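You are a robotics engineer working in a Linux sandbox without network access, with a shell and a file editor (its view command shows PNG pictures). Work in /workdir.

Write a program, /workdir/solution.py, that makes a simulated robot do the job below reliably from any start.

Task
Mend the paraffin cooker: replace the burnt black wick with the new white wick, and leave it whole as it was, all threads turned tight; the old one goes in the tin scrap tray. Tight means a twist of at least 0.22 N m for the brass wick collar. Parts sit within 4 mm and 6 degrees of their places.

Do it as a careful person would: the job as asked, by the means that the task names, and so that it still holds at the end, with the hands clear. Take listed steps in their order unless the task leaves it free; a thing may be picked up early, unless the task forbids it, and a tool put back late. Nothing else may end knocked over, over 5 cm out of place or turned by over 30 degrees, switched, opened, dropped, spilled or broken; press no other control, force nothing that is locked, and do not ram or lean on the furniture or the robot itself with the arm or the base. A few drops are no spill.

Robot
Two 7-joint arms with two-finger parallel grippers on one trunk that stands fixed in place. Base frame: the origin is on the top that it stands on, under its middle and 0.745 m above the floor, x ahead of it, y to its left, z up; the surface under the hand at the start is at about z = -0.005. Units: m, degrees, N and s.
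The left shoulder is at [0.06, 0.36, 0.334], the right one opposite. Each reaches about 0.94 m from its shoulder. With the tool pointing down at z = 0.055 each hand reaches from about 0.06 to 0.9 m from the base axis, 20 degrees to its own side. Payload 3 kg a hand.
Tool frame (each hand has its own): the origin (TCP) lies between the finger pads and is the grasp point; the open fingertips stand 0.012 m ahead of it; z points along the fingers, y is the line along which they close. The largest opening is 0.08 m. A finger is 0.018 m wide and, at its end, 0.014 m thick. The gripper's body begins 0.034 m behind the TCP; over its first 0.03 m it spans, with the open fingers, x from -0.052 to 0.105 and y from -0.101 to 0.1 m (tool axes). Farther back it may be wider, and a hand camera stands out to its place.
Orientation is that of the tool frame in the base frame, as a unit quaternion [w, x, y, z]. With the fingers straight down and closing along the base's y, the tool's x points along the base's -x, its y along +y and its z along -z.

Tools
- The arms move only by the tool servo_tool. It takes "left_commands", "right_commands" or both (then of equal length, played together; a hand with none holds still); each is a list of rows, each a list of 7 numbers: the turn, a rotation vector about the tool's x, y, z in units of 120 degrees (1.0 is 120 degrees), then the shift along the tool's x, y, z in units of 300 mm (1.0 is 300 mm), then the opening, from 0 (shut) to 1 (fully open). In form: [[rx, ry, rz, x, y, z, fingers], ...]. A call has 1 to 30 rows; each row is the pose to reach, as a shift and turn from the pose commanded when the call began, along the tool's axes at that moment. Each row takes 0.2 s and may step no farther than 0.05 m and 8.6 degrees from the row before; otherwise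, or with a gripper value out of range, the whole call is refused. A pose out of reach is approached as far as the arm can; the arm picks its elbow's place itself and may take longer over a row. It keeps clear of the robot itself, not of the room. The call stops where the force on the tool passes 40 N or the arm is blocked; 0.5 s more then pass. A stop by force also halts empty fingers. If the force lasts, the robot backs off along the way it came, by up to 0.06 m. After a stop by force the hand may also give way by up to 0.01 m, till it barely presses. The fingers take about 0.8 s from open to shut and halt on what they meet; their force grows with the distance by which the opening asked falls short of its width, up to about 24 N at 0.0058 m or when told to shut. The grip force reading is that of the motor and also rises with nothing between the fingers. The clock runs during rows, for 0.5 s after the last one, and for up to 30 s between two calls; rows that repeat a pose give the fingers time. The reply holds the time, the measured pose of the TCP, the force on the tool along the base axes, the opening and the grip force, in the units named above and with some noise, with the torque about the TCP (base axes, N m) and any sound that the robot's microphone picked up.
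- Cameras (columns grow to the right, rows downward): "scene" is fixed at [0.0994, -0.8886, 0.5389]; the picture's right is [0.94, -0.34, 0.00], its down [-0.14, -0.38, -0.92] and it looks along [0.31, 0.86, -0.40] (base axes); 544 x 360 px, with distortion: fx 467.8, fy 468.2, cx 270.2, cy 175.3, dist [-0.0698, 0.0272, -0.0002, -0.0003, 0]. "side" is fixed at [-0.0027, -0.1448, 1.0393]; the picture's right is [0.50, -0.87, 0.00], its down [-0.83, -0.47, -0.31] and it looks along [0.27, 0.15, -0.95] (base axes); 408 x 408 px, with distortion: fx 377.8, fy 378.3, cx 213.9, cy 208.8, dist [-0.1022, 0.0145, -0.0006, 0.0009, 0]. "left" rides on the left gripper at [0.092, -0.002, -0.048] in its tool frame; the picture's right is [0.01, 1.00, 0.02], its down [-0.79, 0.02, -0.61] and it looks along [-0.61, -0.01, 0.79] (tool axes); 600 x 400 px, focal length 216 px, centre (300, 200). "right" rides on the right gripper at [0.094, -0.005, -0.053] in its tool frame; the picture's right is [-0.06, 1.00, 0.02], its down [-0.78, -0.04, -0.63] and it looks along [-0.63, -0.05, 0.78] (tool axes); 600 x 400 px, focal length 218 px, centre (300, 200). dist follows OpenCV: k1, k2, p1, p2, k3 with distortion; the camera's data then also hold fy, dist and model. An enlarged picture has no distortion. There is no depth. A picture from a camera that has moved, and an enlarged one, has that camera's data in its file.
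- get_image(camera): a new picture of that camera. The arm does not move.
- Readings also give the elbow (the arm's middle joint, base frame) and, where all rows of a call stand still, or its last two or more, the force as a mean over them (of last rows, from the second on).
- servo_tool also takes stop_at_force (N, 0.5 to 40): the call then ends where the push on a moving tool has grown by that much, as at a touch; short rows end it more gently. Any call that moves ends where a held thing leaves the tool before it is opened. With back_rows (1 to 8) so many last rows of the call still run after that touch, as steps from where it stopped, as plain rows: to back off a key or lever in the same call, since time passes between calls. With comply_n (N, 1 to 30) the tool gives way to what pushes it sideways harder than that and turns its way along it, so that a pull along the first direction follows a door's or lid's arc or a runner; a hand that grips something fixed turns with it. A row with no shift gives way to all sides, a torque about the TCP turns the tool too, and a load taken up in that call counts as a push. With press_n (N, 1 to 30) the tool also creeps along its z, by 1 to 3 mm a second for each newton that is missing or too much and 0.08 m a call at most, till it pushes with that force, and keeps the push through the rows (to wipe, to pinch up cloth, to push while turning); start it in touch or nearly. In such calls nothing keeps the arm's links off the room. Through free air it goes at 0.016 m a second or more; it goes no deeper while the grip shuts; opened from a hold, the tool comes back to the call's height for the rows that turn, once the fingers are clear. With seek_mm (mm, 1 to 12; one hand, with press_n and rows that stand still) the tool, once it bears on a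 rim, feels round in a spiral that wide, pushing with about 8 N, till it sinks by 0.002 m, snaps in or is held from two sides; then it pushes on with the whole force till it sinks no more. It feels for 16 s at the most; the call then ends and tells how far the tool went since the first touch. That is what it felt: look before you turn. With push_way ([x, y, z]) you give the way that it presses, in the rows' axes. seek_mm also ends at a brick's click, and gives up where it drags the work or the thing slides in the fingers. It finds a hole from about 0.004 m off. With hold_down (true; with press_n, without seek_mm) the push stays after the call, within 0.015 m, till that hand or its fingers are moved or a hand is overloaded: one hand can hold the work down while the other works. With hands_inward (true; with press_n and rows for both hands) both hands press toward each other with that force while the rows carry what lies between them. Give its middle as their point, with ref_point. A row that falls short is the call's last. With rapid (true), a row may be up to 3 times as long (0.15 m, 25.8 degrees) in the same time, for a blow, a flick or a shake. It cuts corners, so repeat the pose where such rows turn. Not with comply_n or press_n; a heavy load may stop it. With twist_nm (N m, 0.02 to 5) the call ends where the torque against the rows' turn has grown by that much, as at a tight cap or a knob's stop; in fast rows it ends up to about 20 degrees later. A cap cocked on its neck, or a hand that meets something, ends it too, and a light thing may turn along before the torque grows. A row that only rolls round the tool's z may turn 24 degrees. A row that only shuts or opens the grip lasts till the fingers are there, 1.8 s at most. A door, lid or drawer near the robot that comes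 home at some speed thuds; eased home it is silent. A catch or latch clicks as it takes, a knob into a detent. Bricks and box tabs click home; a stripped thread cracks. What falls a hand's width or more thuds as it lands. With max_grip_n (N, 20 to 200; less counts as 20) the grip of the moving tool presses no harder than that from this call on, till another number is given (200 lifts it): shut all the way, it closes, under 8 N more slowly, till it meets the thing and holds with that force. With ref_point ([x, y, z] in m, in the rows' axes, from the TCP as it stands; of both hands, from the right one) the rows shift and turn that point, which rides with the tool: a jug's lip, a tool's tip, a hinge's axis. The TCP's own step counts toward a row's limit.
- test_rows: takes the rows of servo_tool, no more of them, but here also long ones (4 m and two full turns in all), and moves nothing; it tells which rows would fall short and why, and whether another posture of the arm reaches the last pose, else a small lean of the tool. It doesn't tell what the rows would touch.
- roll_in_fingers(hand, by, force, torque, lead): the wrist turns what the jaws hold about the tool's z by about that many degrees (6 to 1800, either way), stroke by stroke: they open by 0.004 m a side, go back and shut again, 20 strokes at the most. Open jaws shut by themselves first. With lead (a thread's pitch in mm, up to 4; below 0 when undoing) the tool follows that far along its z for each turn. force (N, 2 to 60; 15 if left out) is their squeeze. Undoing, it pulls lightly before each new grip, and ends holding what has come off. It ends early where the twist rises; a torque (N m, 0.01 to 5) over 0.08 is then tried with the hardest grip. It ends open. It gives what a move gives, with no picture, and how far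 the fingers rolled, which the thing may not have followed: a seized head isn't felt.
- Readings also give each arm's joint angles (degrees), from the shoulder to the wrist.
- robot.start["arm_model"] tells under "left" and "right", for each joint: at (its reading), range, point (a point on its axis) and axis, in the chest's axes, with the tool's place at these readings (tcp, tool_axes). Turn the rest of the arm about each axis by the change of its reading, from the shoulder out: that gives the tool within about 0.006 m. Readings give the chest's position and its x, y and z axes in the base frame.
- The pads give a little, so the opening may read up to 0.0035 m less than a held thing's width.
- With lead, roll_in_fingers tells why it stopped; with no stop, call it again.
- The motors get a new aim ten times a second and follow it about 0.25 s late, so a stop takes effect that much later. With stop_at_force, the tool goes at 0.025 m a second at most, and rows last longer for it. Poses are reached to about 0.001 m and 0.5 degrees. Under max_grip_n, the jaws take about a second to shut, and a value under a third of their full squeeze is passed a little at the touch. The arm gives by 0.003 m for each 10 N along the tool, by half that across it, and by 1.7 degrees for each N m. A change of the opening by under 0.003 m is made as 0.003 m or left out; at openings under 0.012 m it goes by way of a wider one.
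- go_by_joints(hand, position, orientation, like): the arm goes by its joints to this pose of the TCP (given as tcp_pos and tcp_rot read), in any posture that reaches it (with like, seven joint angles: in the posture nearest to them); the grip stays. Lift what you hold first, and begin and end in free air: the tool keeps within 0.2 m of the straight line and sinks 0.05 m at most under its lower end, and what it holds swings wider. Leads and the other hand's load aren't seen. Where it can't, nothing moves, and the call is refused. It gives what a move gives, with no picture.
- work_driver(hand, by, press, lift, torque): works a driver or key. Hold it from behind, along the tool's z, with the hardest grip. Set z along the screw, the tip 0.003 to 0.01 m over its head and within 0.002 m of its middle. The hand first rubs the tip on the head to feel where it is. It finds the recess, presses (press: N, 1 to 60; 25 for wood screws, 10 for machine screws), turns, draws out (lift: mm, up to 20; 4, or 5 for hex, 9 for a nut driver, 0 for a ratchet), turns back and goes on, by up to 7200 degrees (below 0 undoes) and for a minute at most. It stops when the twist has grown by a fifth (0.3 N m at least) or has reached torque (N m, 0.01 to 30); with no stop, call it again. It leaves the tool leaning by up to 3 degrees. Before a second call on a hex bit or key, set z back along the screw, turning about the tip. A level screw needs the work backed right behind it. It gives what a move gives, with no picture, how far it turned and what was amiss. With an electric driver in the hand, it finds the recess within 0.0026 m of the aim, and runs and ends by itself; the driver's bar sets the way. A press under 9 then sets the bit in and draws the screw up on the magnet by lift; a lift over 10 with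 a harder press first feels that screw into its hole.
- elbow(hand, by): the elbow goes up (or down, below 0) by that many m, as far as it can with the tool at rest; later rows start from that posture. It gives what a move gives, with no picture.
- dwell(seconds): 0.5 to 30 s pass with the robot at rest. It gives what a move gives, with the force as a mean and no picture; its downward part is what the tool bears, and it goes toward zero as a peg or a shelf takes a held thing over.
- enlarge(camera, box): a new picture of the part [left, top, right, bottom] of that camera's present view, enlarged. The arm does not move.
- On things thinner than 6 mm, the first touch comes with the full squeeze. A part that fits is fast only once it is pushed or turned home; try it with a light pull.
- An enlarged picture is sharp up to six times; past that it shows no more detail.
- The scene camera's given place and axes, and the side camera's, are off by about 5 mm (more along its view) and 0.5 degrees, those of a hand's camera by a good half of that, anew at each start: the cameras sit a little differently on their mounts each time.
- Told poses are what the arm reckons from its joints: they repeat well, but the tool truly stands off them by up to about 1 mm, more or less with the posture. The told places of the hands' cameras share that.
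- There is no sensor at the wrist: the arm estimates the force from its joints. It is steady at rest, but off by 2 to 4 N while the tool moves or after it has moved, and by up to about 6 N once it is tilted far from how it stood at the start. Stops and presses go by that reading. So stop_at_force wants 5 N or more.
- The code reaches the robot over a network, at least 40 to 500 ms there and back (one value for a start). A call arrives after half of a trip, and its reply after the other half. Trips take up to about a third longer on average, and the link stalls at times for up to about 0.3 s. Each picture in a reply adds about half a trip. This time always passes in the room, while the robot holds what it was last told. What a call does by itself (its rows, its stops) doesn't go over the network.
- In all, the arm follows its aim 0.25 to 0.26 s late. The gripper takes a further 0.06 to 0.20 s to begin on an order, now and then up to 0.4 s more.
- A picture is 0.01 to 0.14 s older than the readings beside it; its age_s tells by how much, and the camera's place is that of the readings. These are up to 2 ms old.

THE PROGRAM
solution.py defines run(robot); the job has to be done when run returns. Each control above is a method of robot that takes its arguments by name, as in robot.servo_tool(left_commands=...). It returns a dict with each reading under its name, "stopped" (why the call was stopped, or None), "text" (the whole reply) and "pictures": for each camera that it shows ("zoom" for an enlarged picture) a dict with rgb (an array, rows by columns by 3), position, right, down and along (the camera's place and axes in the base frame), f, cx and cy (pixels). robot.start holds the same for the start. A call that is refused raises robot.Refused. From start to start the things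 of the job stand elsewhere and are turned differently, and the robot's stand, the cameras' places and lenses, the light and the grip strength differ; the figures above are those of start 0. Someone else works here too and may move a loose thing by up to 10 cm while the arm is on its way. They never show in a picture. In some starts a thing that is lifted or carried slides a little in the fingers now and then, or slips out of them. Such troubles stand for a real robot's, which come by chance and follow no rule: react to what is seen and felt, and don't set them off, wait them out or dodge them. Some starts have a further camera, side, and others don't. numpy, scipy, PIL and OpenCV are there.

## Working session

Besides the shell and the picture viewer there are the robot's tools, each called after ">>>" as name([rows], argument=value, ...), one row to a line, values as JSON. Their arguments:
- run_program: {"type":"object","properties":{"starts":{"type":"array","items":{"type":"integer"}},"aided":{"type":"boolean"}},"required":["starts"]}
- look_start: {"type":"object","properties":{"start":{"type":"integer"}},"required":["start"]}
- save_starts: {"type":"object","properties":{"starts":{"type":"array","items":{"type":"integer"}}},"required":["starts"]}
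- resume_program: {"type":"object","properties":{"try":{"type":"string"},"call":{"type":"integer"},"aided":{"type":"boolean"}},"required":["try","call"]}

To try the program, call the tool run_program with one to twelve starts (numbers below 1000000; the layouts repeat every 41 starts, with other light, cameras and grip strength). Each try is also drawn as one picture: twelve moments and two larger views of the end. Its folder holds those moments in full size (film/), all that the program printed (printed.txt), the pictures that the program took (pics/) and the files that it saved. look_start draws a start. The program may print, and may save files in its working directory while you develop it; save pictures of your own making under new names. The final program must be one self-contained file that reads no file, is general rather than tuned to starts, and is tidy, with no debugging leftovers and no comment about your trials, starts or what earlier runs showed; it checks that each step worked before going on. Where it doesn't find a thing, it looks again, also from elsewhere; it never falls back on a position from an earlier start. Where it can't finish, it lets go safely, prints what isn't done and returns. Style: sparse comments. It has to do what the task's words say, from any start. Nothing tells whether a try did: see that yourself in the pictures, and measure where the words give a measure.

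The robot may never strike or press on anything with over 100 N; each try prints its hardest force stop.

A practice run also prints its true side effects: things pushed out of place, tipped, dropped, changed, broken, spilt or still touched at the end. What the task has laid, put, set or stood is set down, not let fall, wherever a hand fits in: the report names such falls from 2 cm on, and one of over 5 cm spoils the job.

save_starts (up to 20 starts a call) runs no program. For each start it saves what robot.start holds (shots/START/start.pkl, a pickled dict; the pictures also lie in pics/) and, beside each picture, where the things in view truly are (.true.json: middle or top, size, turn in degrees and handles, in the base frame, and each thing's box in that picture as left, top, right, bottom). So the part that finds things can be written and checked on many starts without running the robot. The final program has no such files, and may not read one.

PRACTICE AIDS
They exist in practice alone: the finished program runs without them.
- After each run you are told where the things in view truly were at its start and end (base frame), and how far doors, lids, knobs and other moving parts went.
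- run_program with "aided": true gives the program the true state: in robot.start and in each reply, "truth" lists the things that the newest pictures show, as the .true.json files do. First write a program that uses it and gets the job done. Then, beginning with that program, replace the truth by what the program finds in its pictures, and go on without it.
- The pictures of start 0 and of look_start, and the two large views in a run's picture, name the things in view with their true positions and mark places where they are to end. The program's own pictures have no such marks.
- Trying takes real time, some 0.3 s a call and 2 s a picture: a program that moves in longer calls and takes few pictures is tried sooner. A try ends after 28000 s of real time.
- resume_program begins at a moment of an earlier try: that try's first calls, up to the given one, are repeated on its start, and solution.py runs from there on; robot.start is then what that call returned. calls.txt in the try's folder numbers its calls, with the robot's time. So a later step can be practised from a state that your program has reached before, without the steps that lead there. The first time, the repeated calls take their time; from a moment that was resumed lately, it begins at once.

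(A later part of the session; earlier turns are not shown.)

```bash
cd /workdir && sed -n 1,330p src/g_job.py
```

```text
# ---------------------------------------------------------------- the job

class Looker(Bench):
    """Keeps the bench's record true to what the cameras show."""

    def go(self, goal):
        legs = self.detour(goal)
        if legs is None: note('NO WAY', np.round(self.arm.polar(goal), 2)); state(self, 999)  #dev
        for pose, bulge in legs or ():
            if self.arm.move(pose, 0.025 if self.load else 0.036, bulge, self.arm.stride):
                self.balk(goal)
        if legs is None:
            self.balk(goal)
        self.follow()

    def follow(self):
        if self.load:
            self.load.pose = self.arm.pose @ inv(self.grip)

    def rest(self, arm):
        self.arm = arm
        self.go(self.resting_pose(arm))
        arm.idle = arm.bodies(arm.pose)

    def use(self, arm):
        if arm is not self.arm:
            self.rest(self.arm)
            self.arm = arm

    def tour(self, count, point, distance, but, frame=None):
        """Pictures of the point from so many sides."""
        seen, views = [], []
        while len(views) < count and len(seen) < 5:
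            pose = self.vantage(point, distance, but, seen)
            if pose is None:
                break
            seen.append(pose)
            try:
                self.go(pose)
            except Lost:
                raise
            except Again:
                continue
            views.append(self.arm.look(frame))
        return views

    def pictures(self, *where, count=3):
        """A tour by the arm at work and, if that shows too little, by the other."""
        views = self.tour(count, *where)
        if len(views) < count and not self.load:
            self.use(self.partner(self.arm))
            views += self.tour(count - len(views), *where)
        return views

    def size_up(self, cooker):
        for body in (self.tank, self.fittings, *self.parts):
            body.scale = cooker.scale
        self.tank.pose = self.fittings.pose = cooker.pose
        for part in self.built[2:]:
            part.pose = self.seat(part)

    def orient(self, views):
        """Set the tank's axes by its filler cap; the seats stay turned as they are."""
        others = self.covers(self.fittings)
        found = fit(views, swivel(views, self.fittings, 180, others), (0, 0, 0, 0, 0, 2), others) if views else None
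        if found and match(views, found, others, 0.001) > match(views, self.fittings, others, 0.001):
            for part in (self.stand, self.casing):
                part.yaw = wrap(bearing((inv(found.pose) @ self.seat(part))[:, 0]), 360 / part.folds)
            self.tank.pose = self.fittings.pose = found.pose
        note('orient', match(views, self.fittings, others, 0.001), self.stand.yaw, self.casing.yaw, off('tank', self.tank))  #dev

    def overview(self):
        """From high up, roughly: the cooker, the leaflet and the table's edges."""
        views = [arm.look() for arm in self.arms]
        for ahead, aside, height, pitch in ((0.33, 0.13, 0.45, 28), (0.38, 0.22, 0.42, 38), (0.32, 0.28, 0.52, 20)):
            for arm, side in zip(self.arms, (1, -1)):
                arm.move(raised(arm.pose, 0.4))
                arm.move(shift(ahead, side * max(side * arm.pose[1, 3], aside), height) @ facing(0, pitch))
                arm.idle = arm.bodies(arm.pose)
            views += [arm.look() for arm in self.arms]
            cooker = calibrate(views[2:], Body(COOKER, find_cooker(views[2:]), 1.03), 0.04, 0.05)
            others = [cooker, Body(MOUNTS)]
            self.leaflet = find_leaflet(views, cooker.pose[:3, 3], others)
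            note('overview', match(views[2:], cooker, (), 0.002), match(views, self.leaflet, others, 0.002))  #dev
            if min(match(views[2:], cooker, (), 0.002), match(views, self.leaflet, others, 0.002)) > 0.3:
                self.size_up(cooker)
                feet = np.vstack([cooker.skin, self.leaflet.skin] + [arm.shoulder for arm in self.arms])
                self.edges = find_table(views, feet * [1, 1, 0] + self.level * UP, others + [self.leaflet])
                if self.edges:
                    return views
        raise Trouble("the cooker, its leaflet and the table's edges aren't all in sight")

    def survey(self):
        views, close = self.overview(), []
        for arm in self.arms:
            arm.stride = int(np.interp(self.inside(arm.shoulder, OVERHANG), [0.15, 0.25, 0.35, 0.4], [3, 7, 7, 18]))
        self.rest(self.arms[1])
        for arm in self.arms:
            self.use(arm)
            close += self.tour(3, self.stand.middle, 0.26, self.built)
        cooker = calibrate(views[2:] + close, Body(COOKER, self.tank.pose, self.tank.scale), 0.01, 0.015)
        self.size_up(cooker)
        for part in (self.stand, self.casing):
            others = self.covers(part)
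            part.pose = fit(close, swivel(close, part, 180 / part.folds, others), (0, 0, 0, 0, 0, 2), others).pose
            part.yaw = bearing((inv(self.tank.pose) @ part.pose)[:, 0])
        self.orient(close)
        cooker = calibrate(views[2:] + close, joined(*self.built), 0, 0)
        note('cooker', match(close, cooker), self.stand.yaw, self.casing.yaw, [e[1] for e in self.edges])  #dev
        if match(close, cooker) < 0.45:
            raise Trouble("the cooker doesn't look as expected")
        self.size_up(cooker)
        for body in (self.tray, self.wick):
            guess = next(self.search(views + close, body, cooker.middle, 0.56), (0, body.at(cooker.pose)))[1]
            self.put(body, guess)
            if not self.confirm(body, guess):
                self.find(body)
        self.book()

    def settle(self, views, body, guess):
        """The guess at a thing's place, made to fit the pictures, and how well it does."""
        others = self.whole(body)[1]
        if body in self.parts:
            found = anyhow(views, guess, others)
            flat = on_level(views, found.rested(self.level), 0.004, others, 0.001)
            lowest, lying = found.skin[:, 2].min() - self.level, abs(flat.pose[2, 2]) < 0.99
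            leaning = lying and lowest < 0.004 and abs(tilt(found.pose) - tilt(flat.pose)) < 18
            borne = lowest > -0.004 and (leaning or abs(found.nearest(others)) < 0.004)
            if not borne or match(views, flat, others) > match(views, found, others) - 0.06:
                found = flat
            if found.nearest(others) < -0.004:
                return 0, found
        else:
            found = on_level(views, guess, 0.016, others)
        if body is self.tank:
            fittings = swivel(views, self.fittings.at(found.pose), 60, others + [self.tank.at(found.pose)])
            found = on_level(views, found.at(fittings.pose), 0, others)
        if body is self.tray:
            found = stretch(views, found, others, 0.05)
        shown, full = (sum(len(view.outline(found, others, framed)[0]) for view in views) for framed in (True, False))
        mark = min(match(views, found, others), match([view.without(others) for view in views], found, others) + 0.18)
        return mark * min(shown / max(full, 1) * max(len(views) / 1.3, 2), 1), found

    def haunts(self, body, near, step):
        """Sets of turns and spots at which a thing may be: on the table, on the cooker or propped up."""
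        table = self.spots(step, 0.035 if body is self.tray else 0.008, body)
        yield turns("z", bearing(body.pose[:, 0]) + np.arange(0, 360 / body.folds if body.folds > 1 else 1, 12)), table
        if body in self.parts:
            disc, every = grid(span(0.09, step), span(0.09, step), [0]), tipped(range(0, 181, 12))
            deck = self.tank.world(48 * UP) + disc
            yield tipped(body.rests), np.vstack([table, deck[norm(disc) < 0.09]])
            heights = np.arange(0, 0.125, step)
            yield every, np.vstack([deck[norm(disc) < (0.025 if z else 0.09)] + z * UP for z in heights])
            yield every, grid(span(0.14, step), span(0.14, step), [self.level]) + near * [1, 1, 0]

    def search(self, views, body, near, reach):
        """Where the pictures may have a thing and how well, one place after another."""
        whole, others = self.whole(body)
        if body in self.parts and self.aboard(body) and match(views, body.at(self.seat(body)), others, 0.002) > SURE:
            yield self.settle(views, body, body.at(self.seat(body)))
        wiped, step, guesses = [view.without(others) for view in views[:4]], max(0.004, 0.1 * body.radius), []
        for ways, spots in self.haunts(body, near, step):
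            spots = spots[norm((spots - near)[:, :2]) < reach]
            poses, scores = scan(wiped, whole, ways, spots, step / 2, others)
            hits = [whole.at(poses[k]) for k in peaks(spots, scores, 20, min(0.02, reach / 4))]
            hits = [hit for hit in hits if body not in self.parts or hit.nearest(others) > -2 * step]
            guesses = sorted(guesses + [self.settle(views, body, hit) for hit in hits[:3]], key=lambda guess: guess[0])
            searched(body, views, guesses[::-1])  #dev
            if guesses and guesses[-1][0] > 0.3:
                yield guesses[-1]
                guesses = [guess for guess in guesses if norm(guess[1].middle - guesses[-1][1].middle) > 0.01]
        yield from (guess for guess in guesses[-1:] if guess[0] > 0.2)

    def confirm(self, body, guess):
        """Go close to where a thing seems to be and record how it lies, if it is thereabouts."""
        before = body.at(body.pose)
        self.put(body, guess)
        near = [body, self.tray] + self.built * self.aboard(body)
        views = self.pictures(guess.middle, 0.13 + 1.3 * body.radius, near, self.frame(guess))
        nearby = self.search(views, body, guess.middle, 0.03)
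        tries = itertools.chain([self.settle(views, body, guess)], nearby) if len(views) > 1 else ()
        found = next((found for mark, found in tries if mark > SURER.get(body.shape, SURE)), before)
        confirmed(self, body, views, guess if found is before else found, match(views, found, self.whole(body)[1]) * (found is not before))  #dev
        self.put(body, found)
        if found is not before and body in self.parts:
            self.sort_out(body)
        return found is not before

    def sort_out(self, part):
        """Tell from its pose whether a part is on its seat, in the tray or well out of the way."""
        off = inv(self.seat(part)) @ part.pose
        part.seated = (norm(off[:2, 3]) < 0.003 and abs(off[2, 3]) < (0.008 if part is self.collar else 0.0025)
                       and tilt(off) < 4 and not (part.folds and abs(wrap(bearing(off[:, 0]), 360 / part.folds)) > 5))
        part.away = part is self.burnt and np.all(abs(self.tray.local(part.middle)) < [45, 35, 34])
        if part.seated:
            part.pose = self.seat(part)
        elif tilt(part.pose) < 4 and apart(part.rested(self.level).pose, part.pose) < 0.004:
            part.pose = part.rested(self.level).pose
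            if part is not self.burnt:
                part.away = norm(part.middle - self.tank.middle) > part.radius + 0.22

    def find(self, body):
        """Look for a thing round its last place and then farther off."""
        last, near = body.middle, 0.21 + 1.3 * body.radius
        around = np.vstack([np.r_[last[:2], self.level] + r * way(np.arange(30, 390, 60)) for r in (0.22, 0.45)])
        around = around[(self.inside(around) > 0) & (around[:, 0] > 0)]
        for point, distance in [(last, near), (last, near + 0.11)] + [(point, near + 0.06) for point in around]:
            for _, guess in self.search(self.pictures(point, distance, self.covers()), body, point, 0.8 * distance):
                if self.confirm(body, guess):
                    return
        raise Trouble("something that the job needs is nowhere to be seen")

    def see(self, body, view=None, reach=0.012):
        """Bring a thing's place up to date from a close picture."""
        view = view or self.arm.look(self.frame(body))
        body = self.tank if body in self.built else body
        whole, others = self.whole(body)
        found = on_level([view], whole, reach, others, 0.001 * (body is self.tank))
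        mark = match([view], found, others)
        seen(self, view, body, whole, found, mark, others)  #dev
        if mark < (SURE if body in self.parts and not body.away else 0.3):
            raise Again(body)
        self.put(body, found)

    def see_seated(self, part, views, sure=SURE):
        others = self.covers(part)
        found = fit(views, part, (0.0004, 0.0004, 0.0004, 0.5, 0.5, 0.5), others, reaches=(0.001, 0.0005))
        note('  seated', part.name, match(views, found, others), len(views[0].outline(part, others)[0]), apart(found.pose, part.pose) * 1000, off(part.name, part))  #dev
        return match(views, found, others) > sure and norm(found.middle - part.middle) < 0.0025

    def see_collar(self, stroke=0):
        """The collar's height and, by the filler cap, how far the tank has followed a stroke."""
        view = self.arm.look(self.frame(self.tank))
        self.see(self.tank, view, 0.006)
        if stroke:
            others = self.covers(self.fittings)
            cap = swivel([view], self.fittings.at(self.tank.pose @ rot("z", -stroke / 2)), abs(stroke) / 2 + 8, others)
            cap = fit([view], cap, (0, 0, 0, 0, 0, 2), others)
            note('  cap', match([view], cap, others, 0.001), bearing(cap.pose[:, 0]))  #dev
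            if match([view], cap, others, 0.001) < 0.3:
                raise Again(self.tank)
            self.move_cooker(cap.pose)
        others = self.covers(self.collar)
        collar = slide([view], self.collar.at(shift(z=0.006) @ self.seat(self.collar)), (0, 0, 0.008), others)
        self.collar.pose = fit([view], collar, (0.0003, 0.0003, 0.002, 0, 0, 0), others).pose
        note('  cap z', (self.collar.pose - self.seat(self.collar))[2, 3] * 1000, match([view], self.collar, others))  #dev

    def frame(self, *bodies):
        """Points that a picture of these things should take in."""
        bodies = [body for body in bodies if body]
        bodies += [self.tank] * any(body in self.built for body in bodies)
        return np.vstack([body.skin + 0.012 * way(a) for body in bodies for a in (0, 120, 240)])

    def see_load(self, view):
        """The load can slide and swing between the pads."""
        self.follow()
        tool, others, found = self.arm.pose, self.covers(self.load), self.load
        for step, angle, count in ((0.002, 4, 7), (0.0007, 1.3, 3)):
            moves = [shift(x, 0, z) @ rot("y", a) for x, z, a in grid(*[span(count, 1)] * 3) * [step, step, angle]]
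            found = best_move([view], found, tool @ np.array(moves) @ inv(tool), 0.7 * step, others)
        found = fit([view], found, (0.002, 0.0003, 0.002, 0.1, 2, 0.1), others, tool)
        kept = fit([view], self.load, (0.0004, 0.0003, 0.0004, 0.1, 1, 0.1), others, tool)
        found = likelier([view], kept, found, others)
        held(self, view, found, match([view], found, others), found is kept)  #dev
        self.grip = inv(found.pose) @ tool
        self.follow()


class Mender(Looker):
    def __init__(self, arms):
        super().__init__(arms)
        self.part, self.clear, self.fumbles = self.stand, 0.0, 0
        self.screwed, self.tight = 0.0, False

    @property
    def collar_rise(self):
        return (self.collar.pose - self.seat(self.collar))[2, 3]

    def creep(self, goal, force, pace=0.005):
        if self.arm.move(goal, pace, stop_at_force=force):
            self.balk(goal)
        self.follow()

    def approach(self, part, grip):
        """Bring the open fingers round the part."""
        expected, out = part.pose, part.way_out(part.pose @ grip)
        self.go(shift(*part.rise() * out) @ part.pose @ grip)
        self.see(part)
        if apart(expected, part.pose) > 0.008:
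            raise Again
        self.arm.jaws(part.opening)
        for distance in (part.rise() - 0.01, 0):
            self.creep(shift(*distance * out) @ part.pose @ grip, 9)

    def clasp(self, part):
        self.arm.jaws(0)
        if not -0.0055 < self.arm.width - part.thick < (0.007 if part.awkward else 0.0025):
            raise Again(part)

    def take(self, part, grip):
        arm, rise = self.arm, part.rise(self.aboard(part))
        self.approach(part, grip)
        if part is self.collar and part.seated:
            self.unscrew()
            grip = inv(part.pose) @ arm.pose
        else:
            self.clasp(part)
        x, _, z = (inv(part.pose @ grip) @ arm.pose)[:3, 3]
        self.load, self.grip, part.seated = part, grip @ shift(x, 0, z), False
        self.fumbles, self.clear = 0, arm.pose[2, 3] + rise
        self.creep(shift(z=rise) @ arm.aim, 25)

    def lower(self, part, goal, base):
        """Carry the load to its goal, which moves with the base, and bring it down there."""
        arm, seating = self.arm, base is self.tank
        relative = inv(base.pose) @ goal if base else None
        heights = [part.rise(seating)] + seating * [part.metres(part.snug) + 0.008]
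        self.go(shift(z=heights[0]) @ goal @ self.grip)
        self.clear = arm.pose[2, 3]
        for height in heights:
            self.creep(shift(z=height) @ goal @ self.grip, 8)
            view = arm.look(self.frame(part, base))
            self.see_load(view)
            if base:
                self.see(base, view)
                goal = base.pose @ relative
            above = shift(z=height - 0.005) @ goal @ self.grip
            if apart(arm.pose, above) > 0.015:
                raise Again
            self.creep(above, 8, 0.004)
```

```bash
cd /workdir && sed -n 330,580p src/g_job.py; cat dev/st.py; cat dev/mkres.py; cat dev/drop.py
```

```text
            self.creep(above, 8, 0.004)
        short = (0.009 if part is self.collar else 0.003) if seating else 0.018 if part.awkward else 0.005
        for feel in (False, True)[:1 + seating]:
            if feel:
                arm.feel_way_in()
            else:
                arm.move(goal @ self.grip, 0.002, stop_at_force=7)
            self.follow()
            self.see_load(arm.look(self.frame(part, base)))
            note('down', part.name, (part.pose - goal)[:3, 3] * 1000, tilt(part.pose), 'FELT' * feel)  #dev
            if (part.pose - goal)[2, 3] < short and tilt(inv(goal) @ part.pose) < (12 if part.awkward else 5):
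                return goal
        self.balk(arm.pose)

    def let_go(self):
        arm, part = self.arm, self.part
        self.load = self.grip = None
        arm.jaws(arm.opening or max(part.opening, arm.width + 0.006))
        arm.move(shift(*(part.rise() + 0.01) * part.way_out(arm.pose)) @ arm.aim, 0.015)
        arm.jaws(WIDE)

    def carry(self, part, base=None):
        """Move the part onto the tank, into the tray or, with no base, out of the way."""
        if self.load and (self.load is not part or self.fumbles > 1):
            part, base = self.load, None
        part, base, arm, grip, goal = self.choose(part, base)
        note('==', part.name, name_of(base), arm.side, round(180 - tilt(grip)), goal[:2, 3], 'AWKWARD' * part.awkward, round(tilt(part.pose)), '->', round(tilt(goal)), round(time.process_time()))  #dev
        self.use(arm)
        self.part = part
        if not self.load:
            self.take(part, grip)
            if apart(grip, self.grip) > 0.005:
                return
        goal = self.lower(part, goal, base)
        self.load = self.grip = None
        part.seated, part.away = base is self.tank, base is (self.tray if part is self.burnt else None)
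        part.pose = self.seat(part) if part.seated else goal
        part.places.append(part.middle)
        if part.seated and part is self.collar:
            return self.start_thread()
        self.let_go()
        if tilt(goal) > 1:
            return self.missing.append(part)
        view = arm.look(self.frame(part))
        self.see(part, view)
        if part.seated:
            shown = [part] + [sleeve for sleeve in self.parts[3:5] if sleeve.seated and not self.spreader.seated]
            self.missing += [each for each in self.parts if each in shown and not self.see_seated(each, [view])]

    def twist(self, degrees, firmness=0.0, phase=0.0):
        """A clockwise stroke on the collar, bearing down with that share of the grip's force.

        Returns how far the hand and the tank turned. The fingers end open.
        """
        arm, collar, before = self.arm, self.collar, self.tank.pose
        point = collar.world(collar.tips * UP) + 0.012 * UP
        if norm(point[:2] - arm.aim[:2, 3]) < 0.0015:
            point[:2] = arm.aim[:2, 3]
        yaws = self.swing(point)
        degrees = np.clip(degrees + phase, -np.ptp(yaws), np.ptp(yaws))
        yaws = yaws[abs(yaws - degrees - yaws.mean()) < np.ptp(yaws) / 2 + 1]
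        caps = np.array([self.tank.at(before @ rot("z", -t * degrees)).world(CAP) for t in (0, 0.5, 1)]) - point
        start = shift(*point) @ facing(yaws[np.argmin(way(yaws) @ caps[0])])
        self.turn_to(start @ rot("z", phase))
        self.clasp(collar)
        push, degrees = firmness * arm.reading("finger_force"), degrees - phase
        arm.roll(degrees, 8 if abs(degrees) > 25 else 2, -LEAD * degrees / 360, push)
        note('stroke', degrees, push, None)  #dev
        arm.jaws(collar.opening)
        self.turn_to(shift(z=0.1 if np.any(caps @ start[:3, 0] < -0.015) else 0.004) @ start)
        self.see_collar(degrees)
        return degrees, wrap(bearing((inv(self.tank.pose) @ before)[:, 0]) - degrees / 2) + degrees / 2

    def turn_to(self, pose):
        """Swing the open fingers round the collar."""
        arm = self.arm
        if (arm.move(raised(arm.aim, pose[2, 3]), 0.02) or arm.roll(arm.yaw - arm.polar(pose)[3], 20, stop_at_force=15)
                or arm.move(raised(pose, arm.aim[2, 3])) or arm.move(pose, 0.005, stop_at_force=10)):
            raise Again
        arm.raise_elbow()

    def face_tank(self, heading):
        """Lift the tank a little by its tight collar and turn it."""
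        for _ in range(4):
            off = wrap(bearing(self.tank.pose[:, 0]) - heading)
            if abs(off) > 6:
                self.twist(off, -0.25)

    def unscrew(self):
        """Turn the collar till it comes free, and end holding it."""
        self.see_collar()
        yaw, turned_by, tries = self.arm.yaw, 1200 * (self.collar_rise > 0.004), 0
        while turned_by < 1150 or not self.comes_free(yaw):
            if turned_by > 2500 or tries > 8:
                raise Trouble("the collar doesn't come off")
            if not turned_by:
                self.face_tank(self.heading)
                self.twist(-20, 0.4, -4.5 * (tries % 5))
                tries += 1
            stroke, spun = self.twist(-200 if turned_by else -40)
            turned_by = turned_by - stroke if spun > -10 else 0

    def comes_free(self, yaw):
        """Lift the collar a little and see whether the tank stays behind."""
        arm, collar = self.arm, self.collar
        low = shift(*collar.world(collar.tips * UP) + 0.012 * UP) @ facing(yaw)
        self.turn_to(low)
        self.clasp(collar)
        arm.move(shift(z=0.006) @ low, 0.002, stop_at_force=8)
        self.see_collar()
        if self.collar_rise > 0.0075:
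            return True
        arm.move(low, 0.002, stop_at_force=15)
        arm.jaws(collar.opening)
        return False

    def start_thread(self):
        arm = self.arm
        self.tight, self.screwed = False, np.clip(arm.yaw - self.swing(arm.pose[:3, 3])[0], 0, 190)
        arm.roll(self.screwed, 8, -LEAD * self.screwed / 360, 6)
        arm.jaws(self.collar.opening)

    def tighten(self):
        """Screw the collar down till it drags the tank round, which takes more than the twist asked for."""
        collar, spun = self.collar, 0
        if self.arm.opening == WIDE:
            _, _, arm, grip, _ = self.choose(collar, None)
            self.use(arm)
            self.part = collar
            self.approach(collar, grip)
        while spun < 4 and self.screwed < 1700:
            stroke, followed = self.twist(np.clip(850 - self.screwed, 56, 190), 0.15)
            self.screwed, spun = self.screwed + stroke, max(spun + followed - 1, 0)
        if self.collar_rise > 0.002:
            self.let_go()
            return self.carry(collar)
        self.face_tank(self.heading + 8)
        spun = 0
        for phase in np.arange(14) * 9 % 22.5:
            spun += self.twist(12, 0.35, phase)[1]
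            if spun > 10:
                break
        if spun > 3 or any(self.resists() for _ in range(3)):
            self.tight = abs(wrap(bearing(self.tank.pose[:, 0]) - self.heading)) < 22
            self.let_go()

    def resists(self):
        self.clasp(self.collar)
        stopped = self.arm.roll(12, 1.5, twist_nm=0.3)
        self.arm.jaws(self.collar.opening)
        return stopped

    def inspect(self):
        """Look the finished cooker and the tray over."""
        views = self.pictures(self.spreader.middle, 0.24, self.built, self.frame(self.stand), count=2)
        if views:
            self.see(self.tank, views[0])
            self.missing += [part for part in self.parts[:3] if not self.see_seated(part, views, 0.3)]
        for view in self.pictures(self.burnt.middle, 0.2, [self.burnt], self.frame(self.tray), count=1):
            self.see(self.tray, view)
            self.see(self.burnt, view)
            self.sort_out(self.burnt)
        return self.burnt.away and not self.missing

    def back_off(self, event):
        """Get the hand free after a setback, and note what to look for."""
        self.follow()
        self.fumbles += 1
        self.missing += event.args
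        if isinstance(event, Lost):
            self.missing.append(self.part)
            self.load = None
            if not self.part.seated:
                self.part.pose = self.part.fallen(self.level, self.covers(self.part)).pose
                self.ghosts = [self.part.solid.at(self.part.pose)]
        if self.load:
            self.arm.move(raised(self.arm.pose, self.clear), 0.005)
            self.follow()
        elif self.arm.opening < WIDE:
            self.let_go()

    def undone(self):
        """What is left to do, in order, as (words, action)."""
        left = list(itertools.dropwhile(lambda part: part.seated and (self.tight or part is not self.collar),
                                        [self.wick] + self.parts[5::-1]))
        jobs = [(f"take off the {part.name}", functools.partial(self.carry, part))
                for part in left[:0:-1] if not part.away]
        if not self.burnt.away:
            jobs.append(("put the burnt wick in the tray", functools.partial(self.carry, self.burnt, self.tray)))
        for part in left:
            if part is not left[0] or not part.seated:
                jobs.append((f"fit the {part.name}", functools.partial(self.carry, part, self.tank)))
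            if part is self.collar:
                jobs.append(("tighten the collar", self.tighten))
        return jobs

    def work(self):
        """One step of the job; true once it is all done."""
        if not self.booked:
            self.survey()
        elif self.missing:
            self.find(self.missing[0])
            self.missing, self.ghosts = [body for body in self.missing if body is not self.missing[0]], []
        elif self.heading is None and self.parts[4].away:
            self.orient(self.pictures(self.tank.middle, 0.24, self.built, self.frame(self.tank), count=2))
            self.heading = bearing(self.tank.pose[:, 0])
        elif self.undone():
            self.undone()[0][1]()
        else:
            return self.inspect()

    def leave(self):
        """Put down what is held and take the hands away."""
        if self.load:
            self.carry(self.load)
        elif self.arm.opening < WIDE:
            self.let_go()
        if self.edges:
            self.rest(self.arm)
        return True

    def persist(self, step, most):
        event = None
        for _ in range(most):
            try:
                if event:
                    self.back_off(event)
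                event = None
                if step():
                    return
            except Again as setback:
                again(self, self.part, setback)  #dev
                event = setback
        raise Trouble("too many steps went wrong")


def run(robot):
    readings = dict(robot.start)
    mender = Mender([Arm(robot, side, readings) for side in ("left", "right")])
    for step, most in ((mender.work, 90), (mender.leave, 4)):
        try:
            mender.persist(step, most)
        except Trouble as trouble:
            print(f"Stopped: {trouble}.")
    if mender.undone():
        print("Not done:", "; ".join(words for words, _ in mender.undone()) + ".")
# rebuild the bench from a logged state
from dv import *
def note(*a): print(*a)
def name_of(b): return None if b is None else getattr(b,'name',None) or ('tray' if b.shape is TRAY else 'tank')
class Fake(Arm):
    def __init__(s,side,rd):
        s.side=side; s.readings=rd; m=rd['arm_model'][side]; s.shoulder=np.add(rd['chest position'],m['point'][0])
        s.mid_roll=np.mean(m['range'][6])*np.sign(np.dot(m['axis'][6],m['tool_axes'][2])); s.opening=WIDE; s.sense=np.sign(m['axis'][0][2]); s.aim=s.pose
def bench(run,n=None):
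    d=load(sorted(glob.glob('/workdir/runs/%s/s*.pkl'%run))[-1] if n is None else '/workdir/runs/%s/s%03d.pkl'%(run,n))
    b=Mender([Fake(h,d['readings']) for h in ('left','right')])
    for x in (b.tank,b.fittings): x.pose=d['tank']; x.scale=d['scale']
    for p,(T,seated,yaw) in zip(b.parts,d['parts']): p.pose,p.seated,p.yaw,p.scale=T,seated,yaw,d['scale']
    b.tray.pose,b.tray.scale=d['tray'],d['trayscale']; b.leaflet=Body(LEAFLET,*d['leaflet']); b.edges=d['edges']
    b.load=next((p for p in b.parts if p.name==d['load']),None); b.grip=d['grip']; b.arm=[a for a in b.arms if a.side==d['arm']][0]
    for k,(a,f) in enumerate(zip(b.arms,d['fix'])):
        a.fix=f; a.idle=a.bodies(a.pose); a.mount=getview('/workdir/runs/%s/v%03d.pkl'%(run,k+1)).mount
    for p,f in zip(b.parts,d.get('flags',())): p.away,p.awkward=f
    b.shunned=[(b.arms[h=='right'],T) for h,T in d.get('shunned',())]; b.__dict__.update(d.get('more',{}))
    return b
def why(b,arm,T,opening,but=None,laden=False):
    cloud=hand_points(opening)
    if laden: cloud=np.vstack([cloud,b.load.at(inv(b.grip)).skin])
    poses=T[None]; points=place(poses,cloud); elbow,wrist,roll,sl=arm.posture(poses)
    links,girth=arm.links(poses)
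    r=[(b.inside(points,OVERHANG).min(),'wall'),((b.inside(links,OVERHANG)-girth).min(),'wallL'),(sl[0],'slack'),(points[...,2].min()-b.level,'table')]
    names={id(v):k for k,v in globals().items() if isinstance(v,Shape)}
    for body,berth in b.obstacles(but)+[(x,0.02) for o in b.arms if o is not arm for x in o.idle]:
        nm=names.get(id(body.shape),'arm'); g=body.gap(points)[0]; r.append((g.min()-berth,nm+str((cloud[g.argmin()]*1000).round().astype(int))))
        g=(body.gap(links,0.15)-girth)[0]; r.append((g.min()-berth,nm+'L%d'%g.argmin()))
    return ' '.join('%s %.0f'%(n,v*1000) for v,n in sorted(r)[:3])
def topmap(b,txt='',k=330,mark=None):
    im=np.full((int(0.95*k),int(1.8*k),3),255,'u1'); P=lambda p:np.stack([(0.9-p[...,1])*k,(0.85-p[...,0])*k],-1).astype(np.int32)
    g=grid(np.arange(-0.1,0.85,0.003),np.arange(-0.89,0.9,0.003),[0]); u=P(g[b.inside(g)>0]); im[u[:,1].clip(0,im.shape[0]-1),u[:,0]]=225
    for x in (Body(MOUNTS),b.leaflet):
        for z,c in ((0.2,190),(0.1,170),(0.005,130)):
            u=P(g[x.gap(g+(b.level+z)*UP)<0]); im[u[:,1].clip(0,im.shape[0]-1),u[:,0]]=c
    for x in [b.tank,b.tray]+b.parts:
        h=cv2.convexHull(P(x.skin)); cv2.polylines(im,[h],True,(0,0,255) if x is mark else (0,90,0),1+(x is mark))
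        if x in b.parts and not x.seated: cv2.putText(im,x.name[:2],tuple(P(x.middle)+[-7,4]),0,0.35,(160,0,0),1)
    cv2.putText(im,txt,(4,14),0,0.5,(0,0,0),1); cv2.rectangle(im,(0,0),im.shape[1::-1],(0,0,0),1); return im
def picview(b,run,call,side,width=WIDE):
    import json
    f=glob.glob('/workdir/runs/%s/pics/%03d_*.png'%(run,call))[0]; p=json.load(open(f[:-3]+'json')); p['rgb']=cv2.imread(f)[...,::-1]
    a=b.arms[side=='right']; told=np.eye(4); told[:3]=np.stack([p[k] for k in ("right","down","along","position")],1)
    v=View(p,Body(hand_shape(width),told@inv(a.mount)),a.fix); v.n=call; return v
def searched(body,views,guesses): print('search',name_of(body),[(round(float(m),2),np.round(g.middle*1000).astype(int).tolist(),round(tilt(g.pose))) for m,g in guesses[:3]])
import dv; dv.searched=searched; dv.note=note
# usage: mkres.py RUN N [missing part index] -> dev/res.py (restores the logged state at a resumed moment)
import sys,pickle,base64
d=pickle.load(open('/workdir/runs/%s/s%03d.pkl'%(sys.argv[1],int(sys.argv[2])),'rb')); d['readings'].pop('truth',None)
open('/workdir/dev/res.py','w').write('''
import base64
SAVED = pickle.loads(base64.b64decode(%r))
def run(robot):
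    d = SAVED; readings = dict(d['readings']); readings.update(robot.start)
    b = Mender([Arm(robot, side, readings) for side in ("left", "right")])
    for x in (b.tank, b.fittings): x.pose = d['tank']; x.scale = d['scale']
    for p, (T, seated, yaw) in zip(b.parts, d['parts']): p.pose, p.seated, p.yaw, p.scale = T, seated, yaw, d['scale']
    b.tray.pose, b.tray.scale = d['tray'], d['trayscale']; b.leaflet = Body(LEAFLET, *d['leaflet']); b.edges = d['edges']
    b.arm = [a for a in b.arms if a.side == d['arm']][0]
    for a, f in zip(b.arms, d['fix']): a.fix[:] = f; a.idle = a.bodies(a.pose)
    for p, f in zip(b.parts, d['flags']): p.away, p.awkward = f
    b.__dict__.update(d['more']); [setattr(a, 'stride', int(np.interp(b.inside(a.shoulder, OVERHANG), [0.15, 0.25, 0.35, 0.4], [3, 7, 7, 18]))) for a in b.arms]; b.booked = {None: UP}; b.missing = [b.parts[k] for k in %r]
    for step, most in ((b.work, 90), (b.leave, 4)):
        try: b.persist((lambda: step() or (%s)), most)
        except Trouble as trouble: print(f"Stopped: {trouble}.")
''' % (base64.b64encode(pickle.dumps(d)).decode(), eval(sys.argv[3]), sys.argv[4] if len(sys.argv)>4 else 'False'))

# practice only: let parts go in mid-air to exercise the recovery
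DROP = dict(left=None, done=set(), rng=None)
_take, _play = Mender.take, Arm.play
def _take3(self, part, grip):
    DROP['left'] = None
    _take(self, part, grip)
    if DROP['rng'] is None: DROP['rng'] = np.random.default_rng(int(abs(self.tank.pose[0, 3]) * 1e6))
    if part.name not in DROP['done'] and (not self.burnt.seated or DROP['rng'].random() < 0.5):
        DROP['left'], DROP['part'] = int(DROP['rng'].integers(2, 16)), part.name
def _play3(self, poses, **o):
    if DROP['left'] is not None and self.opening == 0 and not o:
        if DROP['left'] < len(poses):
            k, DROP['left'] = DROP['left'], None
            DROP['done'].add(DROP['part'])
            steps = (inv(self.aim) @ poses)[:k + 3]
            rows = [[*map(float, np.r_[turn_of(s) / 120, s[:3, 3] / 0.3]), 0.0 if i < k else min((self.width + 0.008) / WIDE, 1.0)] for i, s in enumerate(steps)]
            self.call('servo_tool', **{self.side + '_commands': rows + rows[-1:] * 2})
            self.aim = self.pose
            note('DROP', DROP['part'], np.round(self.pose[:3, 3] * 1000))
            self.jaws(0)
        else:
            DROP['left'] -= len(poses)
    elif self.opening: DROP['left'] = None
    return _play(self, poses, **o)
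Mender.take, Arm.play = _take3, _play3
```

```bash
cd /workdir && export OMP_NUM_THREADS=1; for r in 324 326 328; do echo == $r; ls runs/050_start$r/s*.pkl | tail -4; grep -n -A14 "DROP pot\|DROP stand" runs/050_start$r/printed.txt | cut -c1-170 | head -30; tail -5 runs/050_start$r/printed.txt | cut -c1-200; done; sed -n '/^class Body/,/^def cooker_parts/p' src/b_models.py
```

```text
== 324
runs/050_start324/s018.pkl
runs/050_start324/s019.pkl
runs/050_start324/s025.pkl
runs/050_start324/s999.pkl
Stopped: no hand can move the pot stand.
Not done: take off the pot stand; take off the flame spreader; take off the casing; take off the outer sleeve; take off the inner sleeve; take off the collar; put the burnt wick in the tray; fit the n
== 326
runs/050_start326/s018.pkl
runs/050_start326/s019.pkl
runs/050_start326/s025.pkl
runs/050_start326/s999.pkl
Stopped: no hand can move the pot stand.
Not done: take off the pot stand; take off the flame spreader; take off the casing; take off the outer sleeve; take off the inner sleeve; take off the collar; put the burnt wick in the tray; fit the n
== 328
runs/050_start328/s018.pkl
runs/050_start328/s019.pkl
runs/050_start328/s031.pkl
runs/050_start328/s043.pkl
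Stopped: something that the job needs is nowhere to be seen.
Not done: take off the pot stand; take off the flame spreader; take off the casing; take off the outer sleeve; take off the inner sleeve; take off the collar; put the burnt wick in the tray; fit the n
class Body:
    """A shape in the room. It looks the same in so many folds of a turn; 0 is round."""

    def __init__(self, shape, pose=np.eye(4), scale=1.0, folds=1):
        self.shape, self.pose, self.scale, self.folds = shape, pose, scale, folds

    def at(self, pose):
        moved = copy.copy(self)
        moved.pose = pose
        return moved

    def world(self, points):
        return apply(self.pose, np.asarray(points) * self.scale / 1000)

    def local(self, points):
        return apply(inv(self.pose), points) * 1000 / self.scale

    def hides(self, points, eye):
        return self.shape.hides(self.local(points), self.local(eye))

    @property
    def skin(self):
        return self.world(self.shape.skin)

    @property
    def middle(self):
        return self.world(UP * self.shape.skin[:, 2].max() / 2)

    @property
    def radius(self):
        return norm(self.shape.skin[:, :2]).max() * self.scale / 1000

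    def laid(self, ways):
        """Poses at these turns with its middle over the origin and its lowest point at 0."""
        own = self.at(np.eye(4))
        offsets = place(ways, own.middle[None])[:, 0]
        offsets[:, 2] = place(ways, own.skin)[..., 2].min(1)
        return shifts(-offsets) @ ways

    def gap(self, points, most=0.1):
        """Distances of points from the body, cut off at most."""
        q, k = self.local(points), self.scale / 1000
        slack = most / k + max([r for _, _, r in self.shape.rods], default=0)
        near = np.all((q > self.shape.skin.min(0) - slack) & (q < self.shape.skin.max(0) + slack), -1)
        gaps = np.full(near.shape, most)
        gaps[near] = np.minimum(self.shape.gap(q[near]) * k, most)
        return gaps


def joined(first, *rest):
    """Bodies of one scale as a single body with the first one's pose."""
    members = [(body.shape, inv(first.pose) @ body.pose) for body in (first, *rest)]
    for _, T in members:
        T[:3, 3] *= 1000 / first.scale
    return Body(Group(members), first.pose, first.scale)


def block(x0, x1, y0, y1, z0, z1, frame=np.eye(4)):
    return (frame @ shift((x0 + x1) / 2, (y0 + y1) / 2, (z0 + z1) / 2),
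            (abs(x1 - x0) / 2, abs(y1 - y0) / 2, abs(z1 - z0) / 2))


def fins(count, r0, r1, thick, z0, z1):
    return [block(r0, r1, -thick / 2, thick / 2, z0, z1, rot("z", 360 * k / count)) for k in range(count)]


def hoop(r, z, wire):
    return [(r * way(a) + z * UP, r * way(a + 22.5) + z * UP, wire) for a in np.arange(0, 360, 22.5)]


def fingers(width, e=0.0):
    w = width * 500
    finger = [block(-9 - e, 9 + e, w - e / 3, w + 14 + e, -7, 12 + e),
              block(-10.5 - e, 10.5 + e, -3.5 - e, 3 + e, -26, 2, shift(0, w + 12, -5) @ rot("x", 35)),
              block(-11 - e, 11 + e, w + 15 - e, w + 28 + e, -40, -21 + e)]
    return [(rot("z", a) @ T, half) for T, half in finger for a in (0, 180)]


def hand_shape(width):
    """What of the hand its own camera sees."""
    return Shape(boxes=[block(-52, 31, -101, 101, -100, -35), *fingers(width, 1)], pace=50)


@functools.lru_cache(maxsize=None)
def hand_points(width):
    return np.vstack([thinned(HAND.skin, 9), thinned(Shape(boxes=fingers(width), pace=50).surface(14), 4)]) / 1000


HAND = Shape(boxes=[block(-33, 33, -103, 103, -110, -34), block(-52, -33, -25, 25, -90, -36),
                    block(33, 75, -8, 8, -100, -58), block(75, 113, -16, 16, -80, -37),
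                    block(-36, 36, -92, -54, -152, -115)], pace=3.2)
PADS = Shape(boxes=fingers(WIDE), pace=1, lines=[np.array(line) * [1, s, 1] for s in (-1, 1) for line in (
    [(9, 49.15, -5.7), (9, 49.15, 9.5)], [(9, 54.2, -5.7), (9, 54.2, 9.5)], [(9, 40, 9.5), (9, 54.2, 9.5)],
    [(9, 40, -5.7), (9, 49.15, -5.7)], [(-9, 40, -5.15), (-9, 49.15, -5.15)])])
COOKER = Shape([(0, 99.4, 0, 48.2), (92, 99.4, 48.2, 57.1), (33.7, 37.8, 74.8, 141.4), (0, 27.8, 74.8, 147.5),
                (78, 83, 164, 168.5)], marks=[(99.4, 0)])
FACE = rot("x", 60)
LEAFLET = Shape(
    boxes=[block(-210, 210, 0, 305, -30, 0, FACE), block(-210, 210, 100, 195, 0, 160)],
    lines=[apply(FACE, [(-210, y, 0), (210, y, 0)]) for y in (0, 96, 186, 274, 305)]
    + [apply(FACE, [(x, y, 0), (x, 274, 0)]) for x, y in ((-210, 0), (-101, 96), (0, 0), (101, 96), (210, 0))],
    pace=9)
TRAY = Shape(
    boxes=[block(-58, 58, -48, 48, 0, 3), block(-58, -55, -48, 48, 0, 24), block(55, 58, -48, 48, 0, 24),
           block(-58, 58, -48, -45, 0, 24), block(-58, 58, 45, 48, 0, 24)],
    lines=[line for s in (-1, 1) for line in (
        [(-48, 47 * s, 24), (48, 47 * s, 24)], [(57 * s, -38, 24), (57 * s, 38, 24)],
        [(-48, 48 * s, 4), (48, 48 * s, 4)], [(58 * s, -38, 4), (58 * s, 38, 4)])])
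TANK = Shape([(0, 99.4, 0, 48.2), (92, 99.4, 48.2, 57.1), (0, 23.6, 48.2, 57.1), (12.2, 15.4, 57.1, 89.5)],
             marks=[(99.4, 0)])
CAP = (45.5, -45.5, 60.2)
FITTINGS = Shape([(0, 12.2, 48.2, CAP[2], *CAP[:2])], rods=[((79, -79, 34), (85.5, -85.5, 34), 13)])
STAND = Shape(boxes=fins(4, 17.5, 93.4, 3.4, 120.3, 134.7), pace=4,
              rods=hoop(81.4, 118.1, 2.4) + hoop(89, 3.6, 2.7)
              + [(89 * way(a) + 3.6 * UP, 80.7 * way(a) + 118.1 * UP, 2.4) for a in range(0, 360, 90)])
STAND_HULL = Shape([(0, 93, 0, 134.7)])
SPREADER = Shape([(0, 13.5, 0, 7.6), (0, 27.8, 7.6, 10.4), (0, 7.5, 10.4, 23.8)], pace=1.8)
CASING = Shape([(33.7, 37.8, 0, 66.6)], fins(2, 37.6, 63.5, 6, 44, 63.4))
OUTER = Shape([(22.6, 40.8, 0, 3), (22.6, 33.1, 3, 9.6), (22.6, 26.3, 9.6, 70.4)],
              marks=[(26.3, 13), (26.3, 66.5)])
INNER = Shape([(0, 11.3, 0, 9), (0, 18.4, 9, 12), (14.5, 18.4, 12, 64.2)],
              marks=[(18.4, 14.5), (18.4, 60.4)], pace=2)
COLLAR = Shape([(24.3, 27.6, 0, 9), (22.1, 27.6, 9, 19.9)])
WICK = Shape([(16, 23.4, 0, 2.4), (16, 20.7, 2.4, 19.7), (16.2, 21, 19.7, 30.2)], marks=[(20.7, 19.7), (16.2, 19.7)],
             pace=2)
MOUNTS = Shape(
    [(0, 53, -20, 70)] + [(0, r, -20, z, 60, y) for y in (-360, 360) for r, z in ((80, 70), (74, 270))],
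    [block(-110, 54, -28, 28, 70, 108)] + [block(-110, x, y - 97, y + 97, -20, z)
                                           for y in (-360, 360) for x, z in ((157, 2), (70, 60))],
    [((-15, 0, 110), (-150, 0, 800), 38)], pace=20)
SURER = {TRAY: 0.65, CASING: 0.6, COLLAR: 0.53, WICK: 0.5, OUTER: 0.5, SPREADER: 0.48}  # in a search, for plain shapes


class Part(Body):
    """A part of the cooker. In mm: its foot's height when seated, the lift that frees it and how much
    of that is a snug fit; hold is the width gripped, how far out and how low the fingertips go; spare
    is the width and the points (radius, height, turn) at which it is gripped when it lies awkwardly."""

    def __init__(self, name, shape, seat, lift, snug, hold, spare, folds=0):
        super().__init__(shape, shift(z=-1), folds=folds)
        self.name, self.seat, self.lift, self.snug, self.hold, self.spare = name, seat, lift, snug, hold, spare
        self.seated, self.away, self.awkward, self.yaw, self.tips = True, False, False, 0.0, hold[2]
        self.places, self.points = [], np.vstack([shape.skin, shape.edges[::2, :3]])
        tilts = np.arange(-1, 182)
        rising = np.diff(-place(turns("x", tilts), shape.skin - shape.skin.mean(0))[..., 2].min(1)) > 0
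        self.rests = tilts[1:-1][~rising[:-1] & rising[1:]]  # the tilts at which it lies still
        self.brinks = tilts[1:-1][rising[:-1] & ~rising[1:]]  # and at which it topples

    def metres(self, mm):
        return mm * self.scale / 1000

    @property
    def thick(self):
        return self.metres((self.spare if self.awkward else self.hold)[0])

    @property
    def opening(self):
        return round(self.thick + (0.011 if self.shape in (COLLAR, WICK) and not self.awkward else 0.016), 3)

    @property
    def depth(self):
        """How far the fingers reach down it, and so how far it can slide in them."""
        return self.metres(45 if self.awkward else self.shape.skin[:, 2].max() - self.tips)

    def rise(self, from_seat=False):
        """The lift that takes the open fingers clear of it, and it clear of its seat."""
        return self.depth + self.metres(self.lift * from_seat) + 0.022

    @property
    def solid(self):
        return Body(STAND_HULL, self.pose, self.scale) if self.shape is STAND else self

    def safe_tilts(self):
        """Tilts from which it settles upright or on its side when let go."""
        low, high = self.brinks + [10, -10]
        side = [a for a in self.rests[1] + span(20, 10) if a in self.rests or low < a < high]
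        return [a for a in span(70, 10) if abs(a) < self.brinks[0] - 12] + side + [-a for a in side]

    def rested(self, level):
        """The same part on a bare top, at the nearest tilt at which it can lie there."""
        axis = unit(np.cross(UP, self.pose[:3, 2]))
        angles = min(self.rests - tilt(self.pose), key=abs) + span(6 * (self.shape is STAND), 1)
        poses = self.laid(np.array([turn(a * axis) for a in angles]) @ shift(*-self.pose[:3, 3]) @ self.pose)
        return min(map(self.at, shift(*self.middle[:2], level) @ poses), key=lambda part: part.skin[:, 2].mean())

    def fallen(self, level, others):
        """The same part where it would first meet something on the way straight down."""
        part = self
        while part.skin[:, 2].min() > level and part.nearest(others) > -0.002:
            part = part.at(shift(z=-0.002) @ part.pose)
        return part

    def nearest(self, others):
        """Its distance from the other bodies, below zero if it sticks in one."""
        points = self.world(self.points)
        return min(other.gap(points, 0.01).min() for other in others)

    def grips(self):
        """Tool poses in the part's axes, and what speaks against each."""
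        if self.awkward:
            backs = (0, 0.005, *{COLLAR: [0.013], WICK: [0.013], SPREADER: [0.008]}.get(self.shape, []))
            spots = [rot("z", yaw) @ shift(self.metres(r), 0, self.metres(z)) @ rot("z", angle + flip)
                     for yaw in range(0, 360, 90 if self.shape is STAND else 15)
                     for r, z, angle in self.spare[1:] for flip in {0, 180 * bool(r)}]
            leans = [(facing(0, pitch) @ shift(z=-back), 30 * back + max(-pitch, 0) / 200)
                     for pitch in range(-180, 180, 5) for back in backs]
            found = [(spot @ lean, cost) for spot in spots for lean, cost in leans]
        else:
            out, pitches = self.hold[1], [0] if self.shape is COLLAR else np.arange(-14, 50, 7)
            found = [(rot("z", yaw) @ shift(-self.metres(x), 0, self.metres(self.tips) + way(pitch) @ [0.012, 0.009, 0])
                      @ facing(0, pitch), (pitch / 75) ** 2 + max(-pitch, 0) / 25 + 0.4 * (x != out))
                     for yaw in range(0, 360, 360 // (self.folds or 24)) for pitch in pitches for x in {out, -out}]
        points = self.metres(self.points)
        pads, kept = Body(Shape(boxes=fingers(self.opening), pace=50)), []
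        for grip, cost in found:
            _, askew, upward = (self.pose @ grip)[2, :3]
            if (upward < -0.2 and abs(askew) < (0.8 if self.folds else 0.52)
                    and Body(HAND, grip).gap(points).min() > 0.003 and pads.at(grip).gap(points).min() > 0):
                kept.append((grip, cost + abs(askew)))
        return np.reshape([grip for grip, _ in kept], (-1, 4, 4)), np.array([cost for _, cost in kept])

    def way_out(self, tool):
        """The direction in which open fingers leave it."""
        across, along = tool[..., :3, 1], tool[..., :3, 2]
        return -along if self.shape is CASING and self.awkward else unit(UP - across[..., 2:] * across)


def cooker_parts():
```

```bash
cd /workdir && export OMP_NUM_THREADS=1; cat dev/ev.sh; for r in 324 328; do echo == $r; bash dev/ev.sh 050_start$r | uniq | cut -c1-170 | head -30; done
```

```text
#!/bin/bash
# events of a run
for r in "$@"; do echo "## $r"; grep -E '^DROP|^Again|confirm|AWKWARD|^Stopped|NO WAY|REFUSED|leant|passed its limit|FELT' /workdir/runs/$r/log.txt | grep -vE 'confirm (tray|new wick|burnt wick).* m 0.[6-9].* tilt [01] scale.*tilt (0|None)$' | sed 's/ scale [0-9.]*//; s/\[\([0-9]*\), [0-9, ]*\]/v\1/; s/\. / /g; s/  */ /g; s/carry\///; s/\/move\/play\/send//' | cut -c1-130; done
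== 324
## 050_start324
DROP pot stand [ 375 -342 321.]
Again pot stand Lost [] lower/go/move/jaws/send 187
 confirm pot stand v23 m 0.79 [ 532 -549 59.] tilt 180 err [0.7 0.3] z -0.6 yaw -0.1 tilt 180
== pot stand None right 105 [ 0.412 -0.572] AWKWARD 180 -> 89 82
NO WAY [ 0.49 -31.24 -0.22 -130.1 -0 75 ]
Again pot stand Again [] take/approach/go/balk 235
== pot stand None right 105 [ 0.401 -0.586] AWKWARD 180 -> 89 84
NO WAY [ 0.49 -31.24 -0.22 -100.1 -0 75 ]
Again pot stand Again [] take/approach/go/balk 235
== pot stand None right 105 [ 0.412 -0.572] AWKWARD 180 -> 89 87
NO WAY [ 0.49 -31.24 -0.22 -130.1 -0 75 ]
Again pot stand Again [] take/approach/go/balk 235
== pot stand None right 115 [ 0.394 -0.602] AWKWARD 180 -> 89 89
NO WAY [ 0.49 -31.24 -0.22 -100.1 -0 65 ]
Again pot stand Again [] take/approach/go/balk 235
== pot stand None right 105 [ 0.401 -0.586] AWKWARD 180 -> 89 93
NO WAY [ 0.49 -31.24 -0.22 -100.1 -0 75 ]
Again pot stand Again [] take/approach/go/balk 235
== pot stand None right 115 [ 0.394 -0.602] AWKWARD 180 -> 89 96
NO WAY [ 0.49 -31.24 -0.22 -100.1 -0 65 ]
Again pot stand Again [] take/approach/go/balk 235
== pot stand None right 115 [ 0.434 -0.602] AWKWARD 180 -> 89 99
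NO WAY [ 0.49 -31.24 -0.22 -130.1 -0 65 ]
Again pot stand Again [] take/approach/go/balk 235
== pot stand None right 125 [ 0.392 -0.66 ] AWKWARD 180 -> 89 102
NO WAY [ 0.49 -31.72 -0.22 -130.1 -0 55 ]
Again pot stand Again [] take/approach/go/balk 235
Stopped: no hand can move the pot stand.
== 328
## 050_start328
DROP pot stand [ 412 -365 314.]
Again pot stand Lost [] lower/go/move/jaws/send 196
 confirm pot stand v29 m -0.0 [ 346 -201 156.] tilt 123 err [-9.7 96.9] z 51.1 yaw -2.3 tilt 0
 confirm pot stand v41 m -0.0 [ 277 -193 128.] tilt 24 err [-78.6 104.8] z 40.8 yaw -41.7 tilt 0
Stopped: something that the job needs is nowhere to be seen.
```

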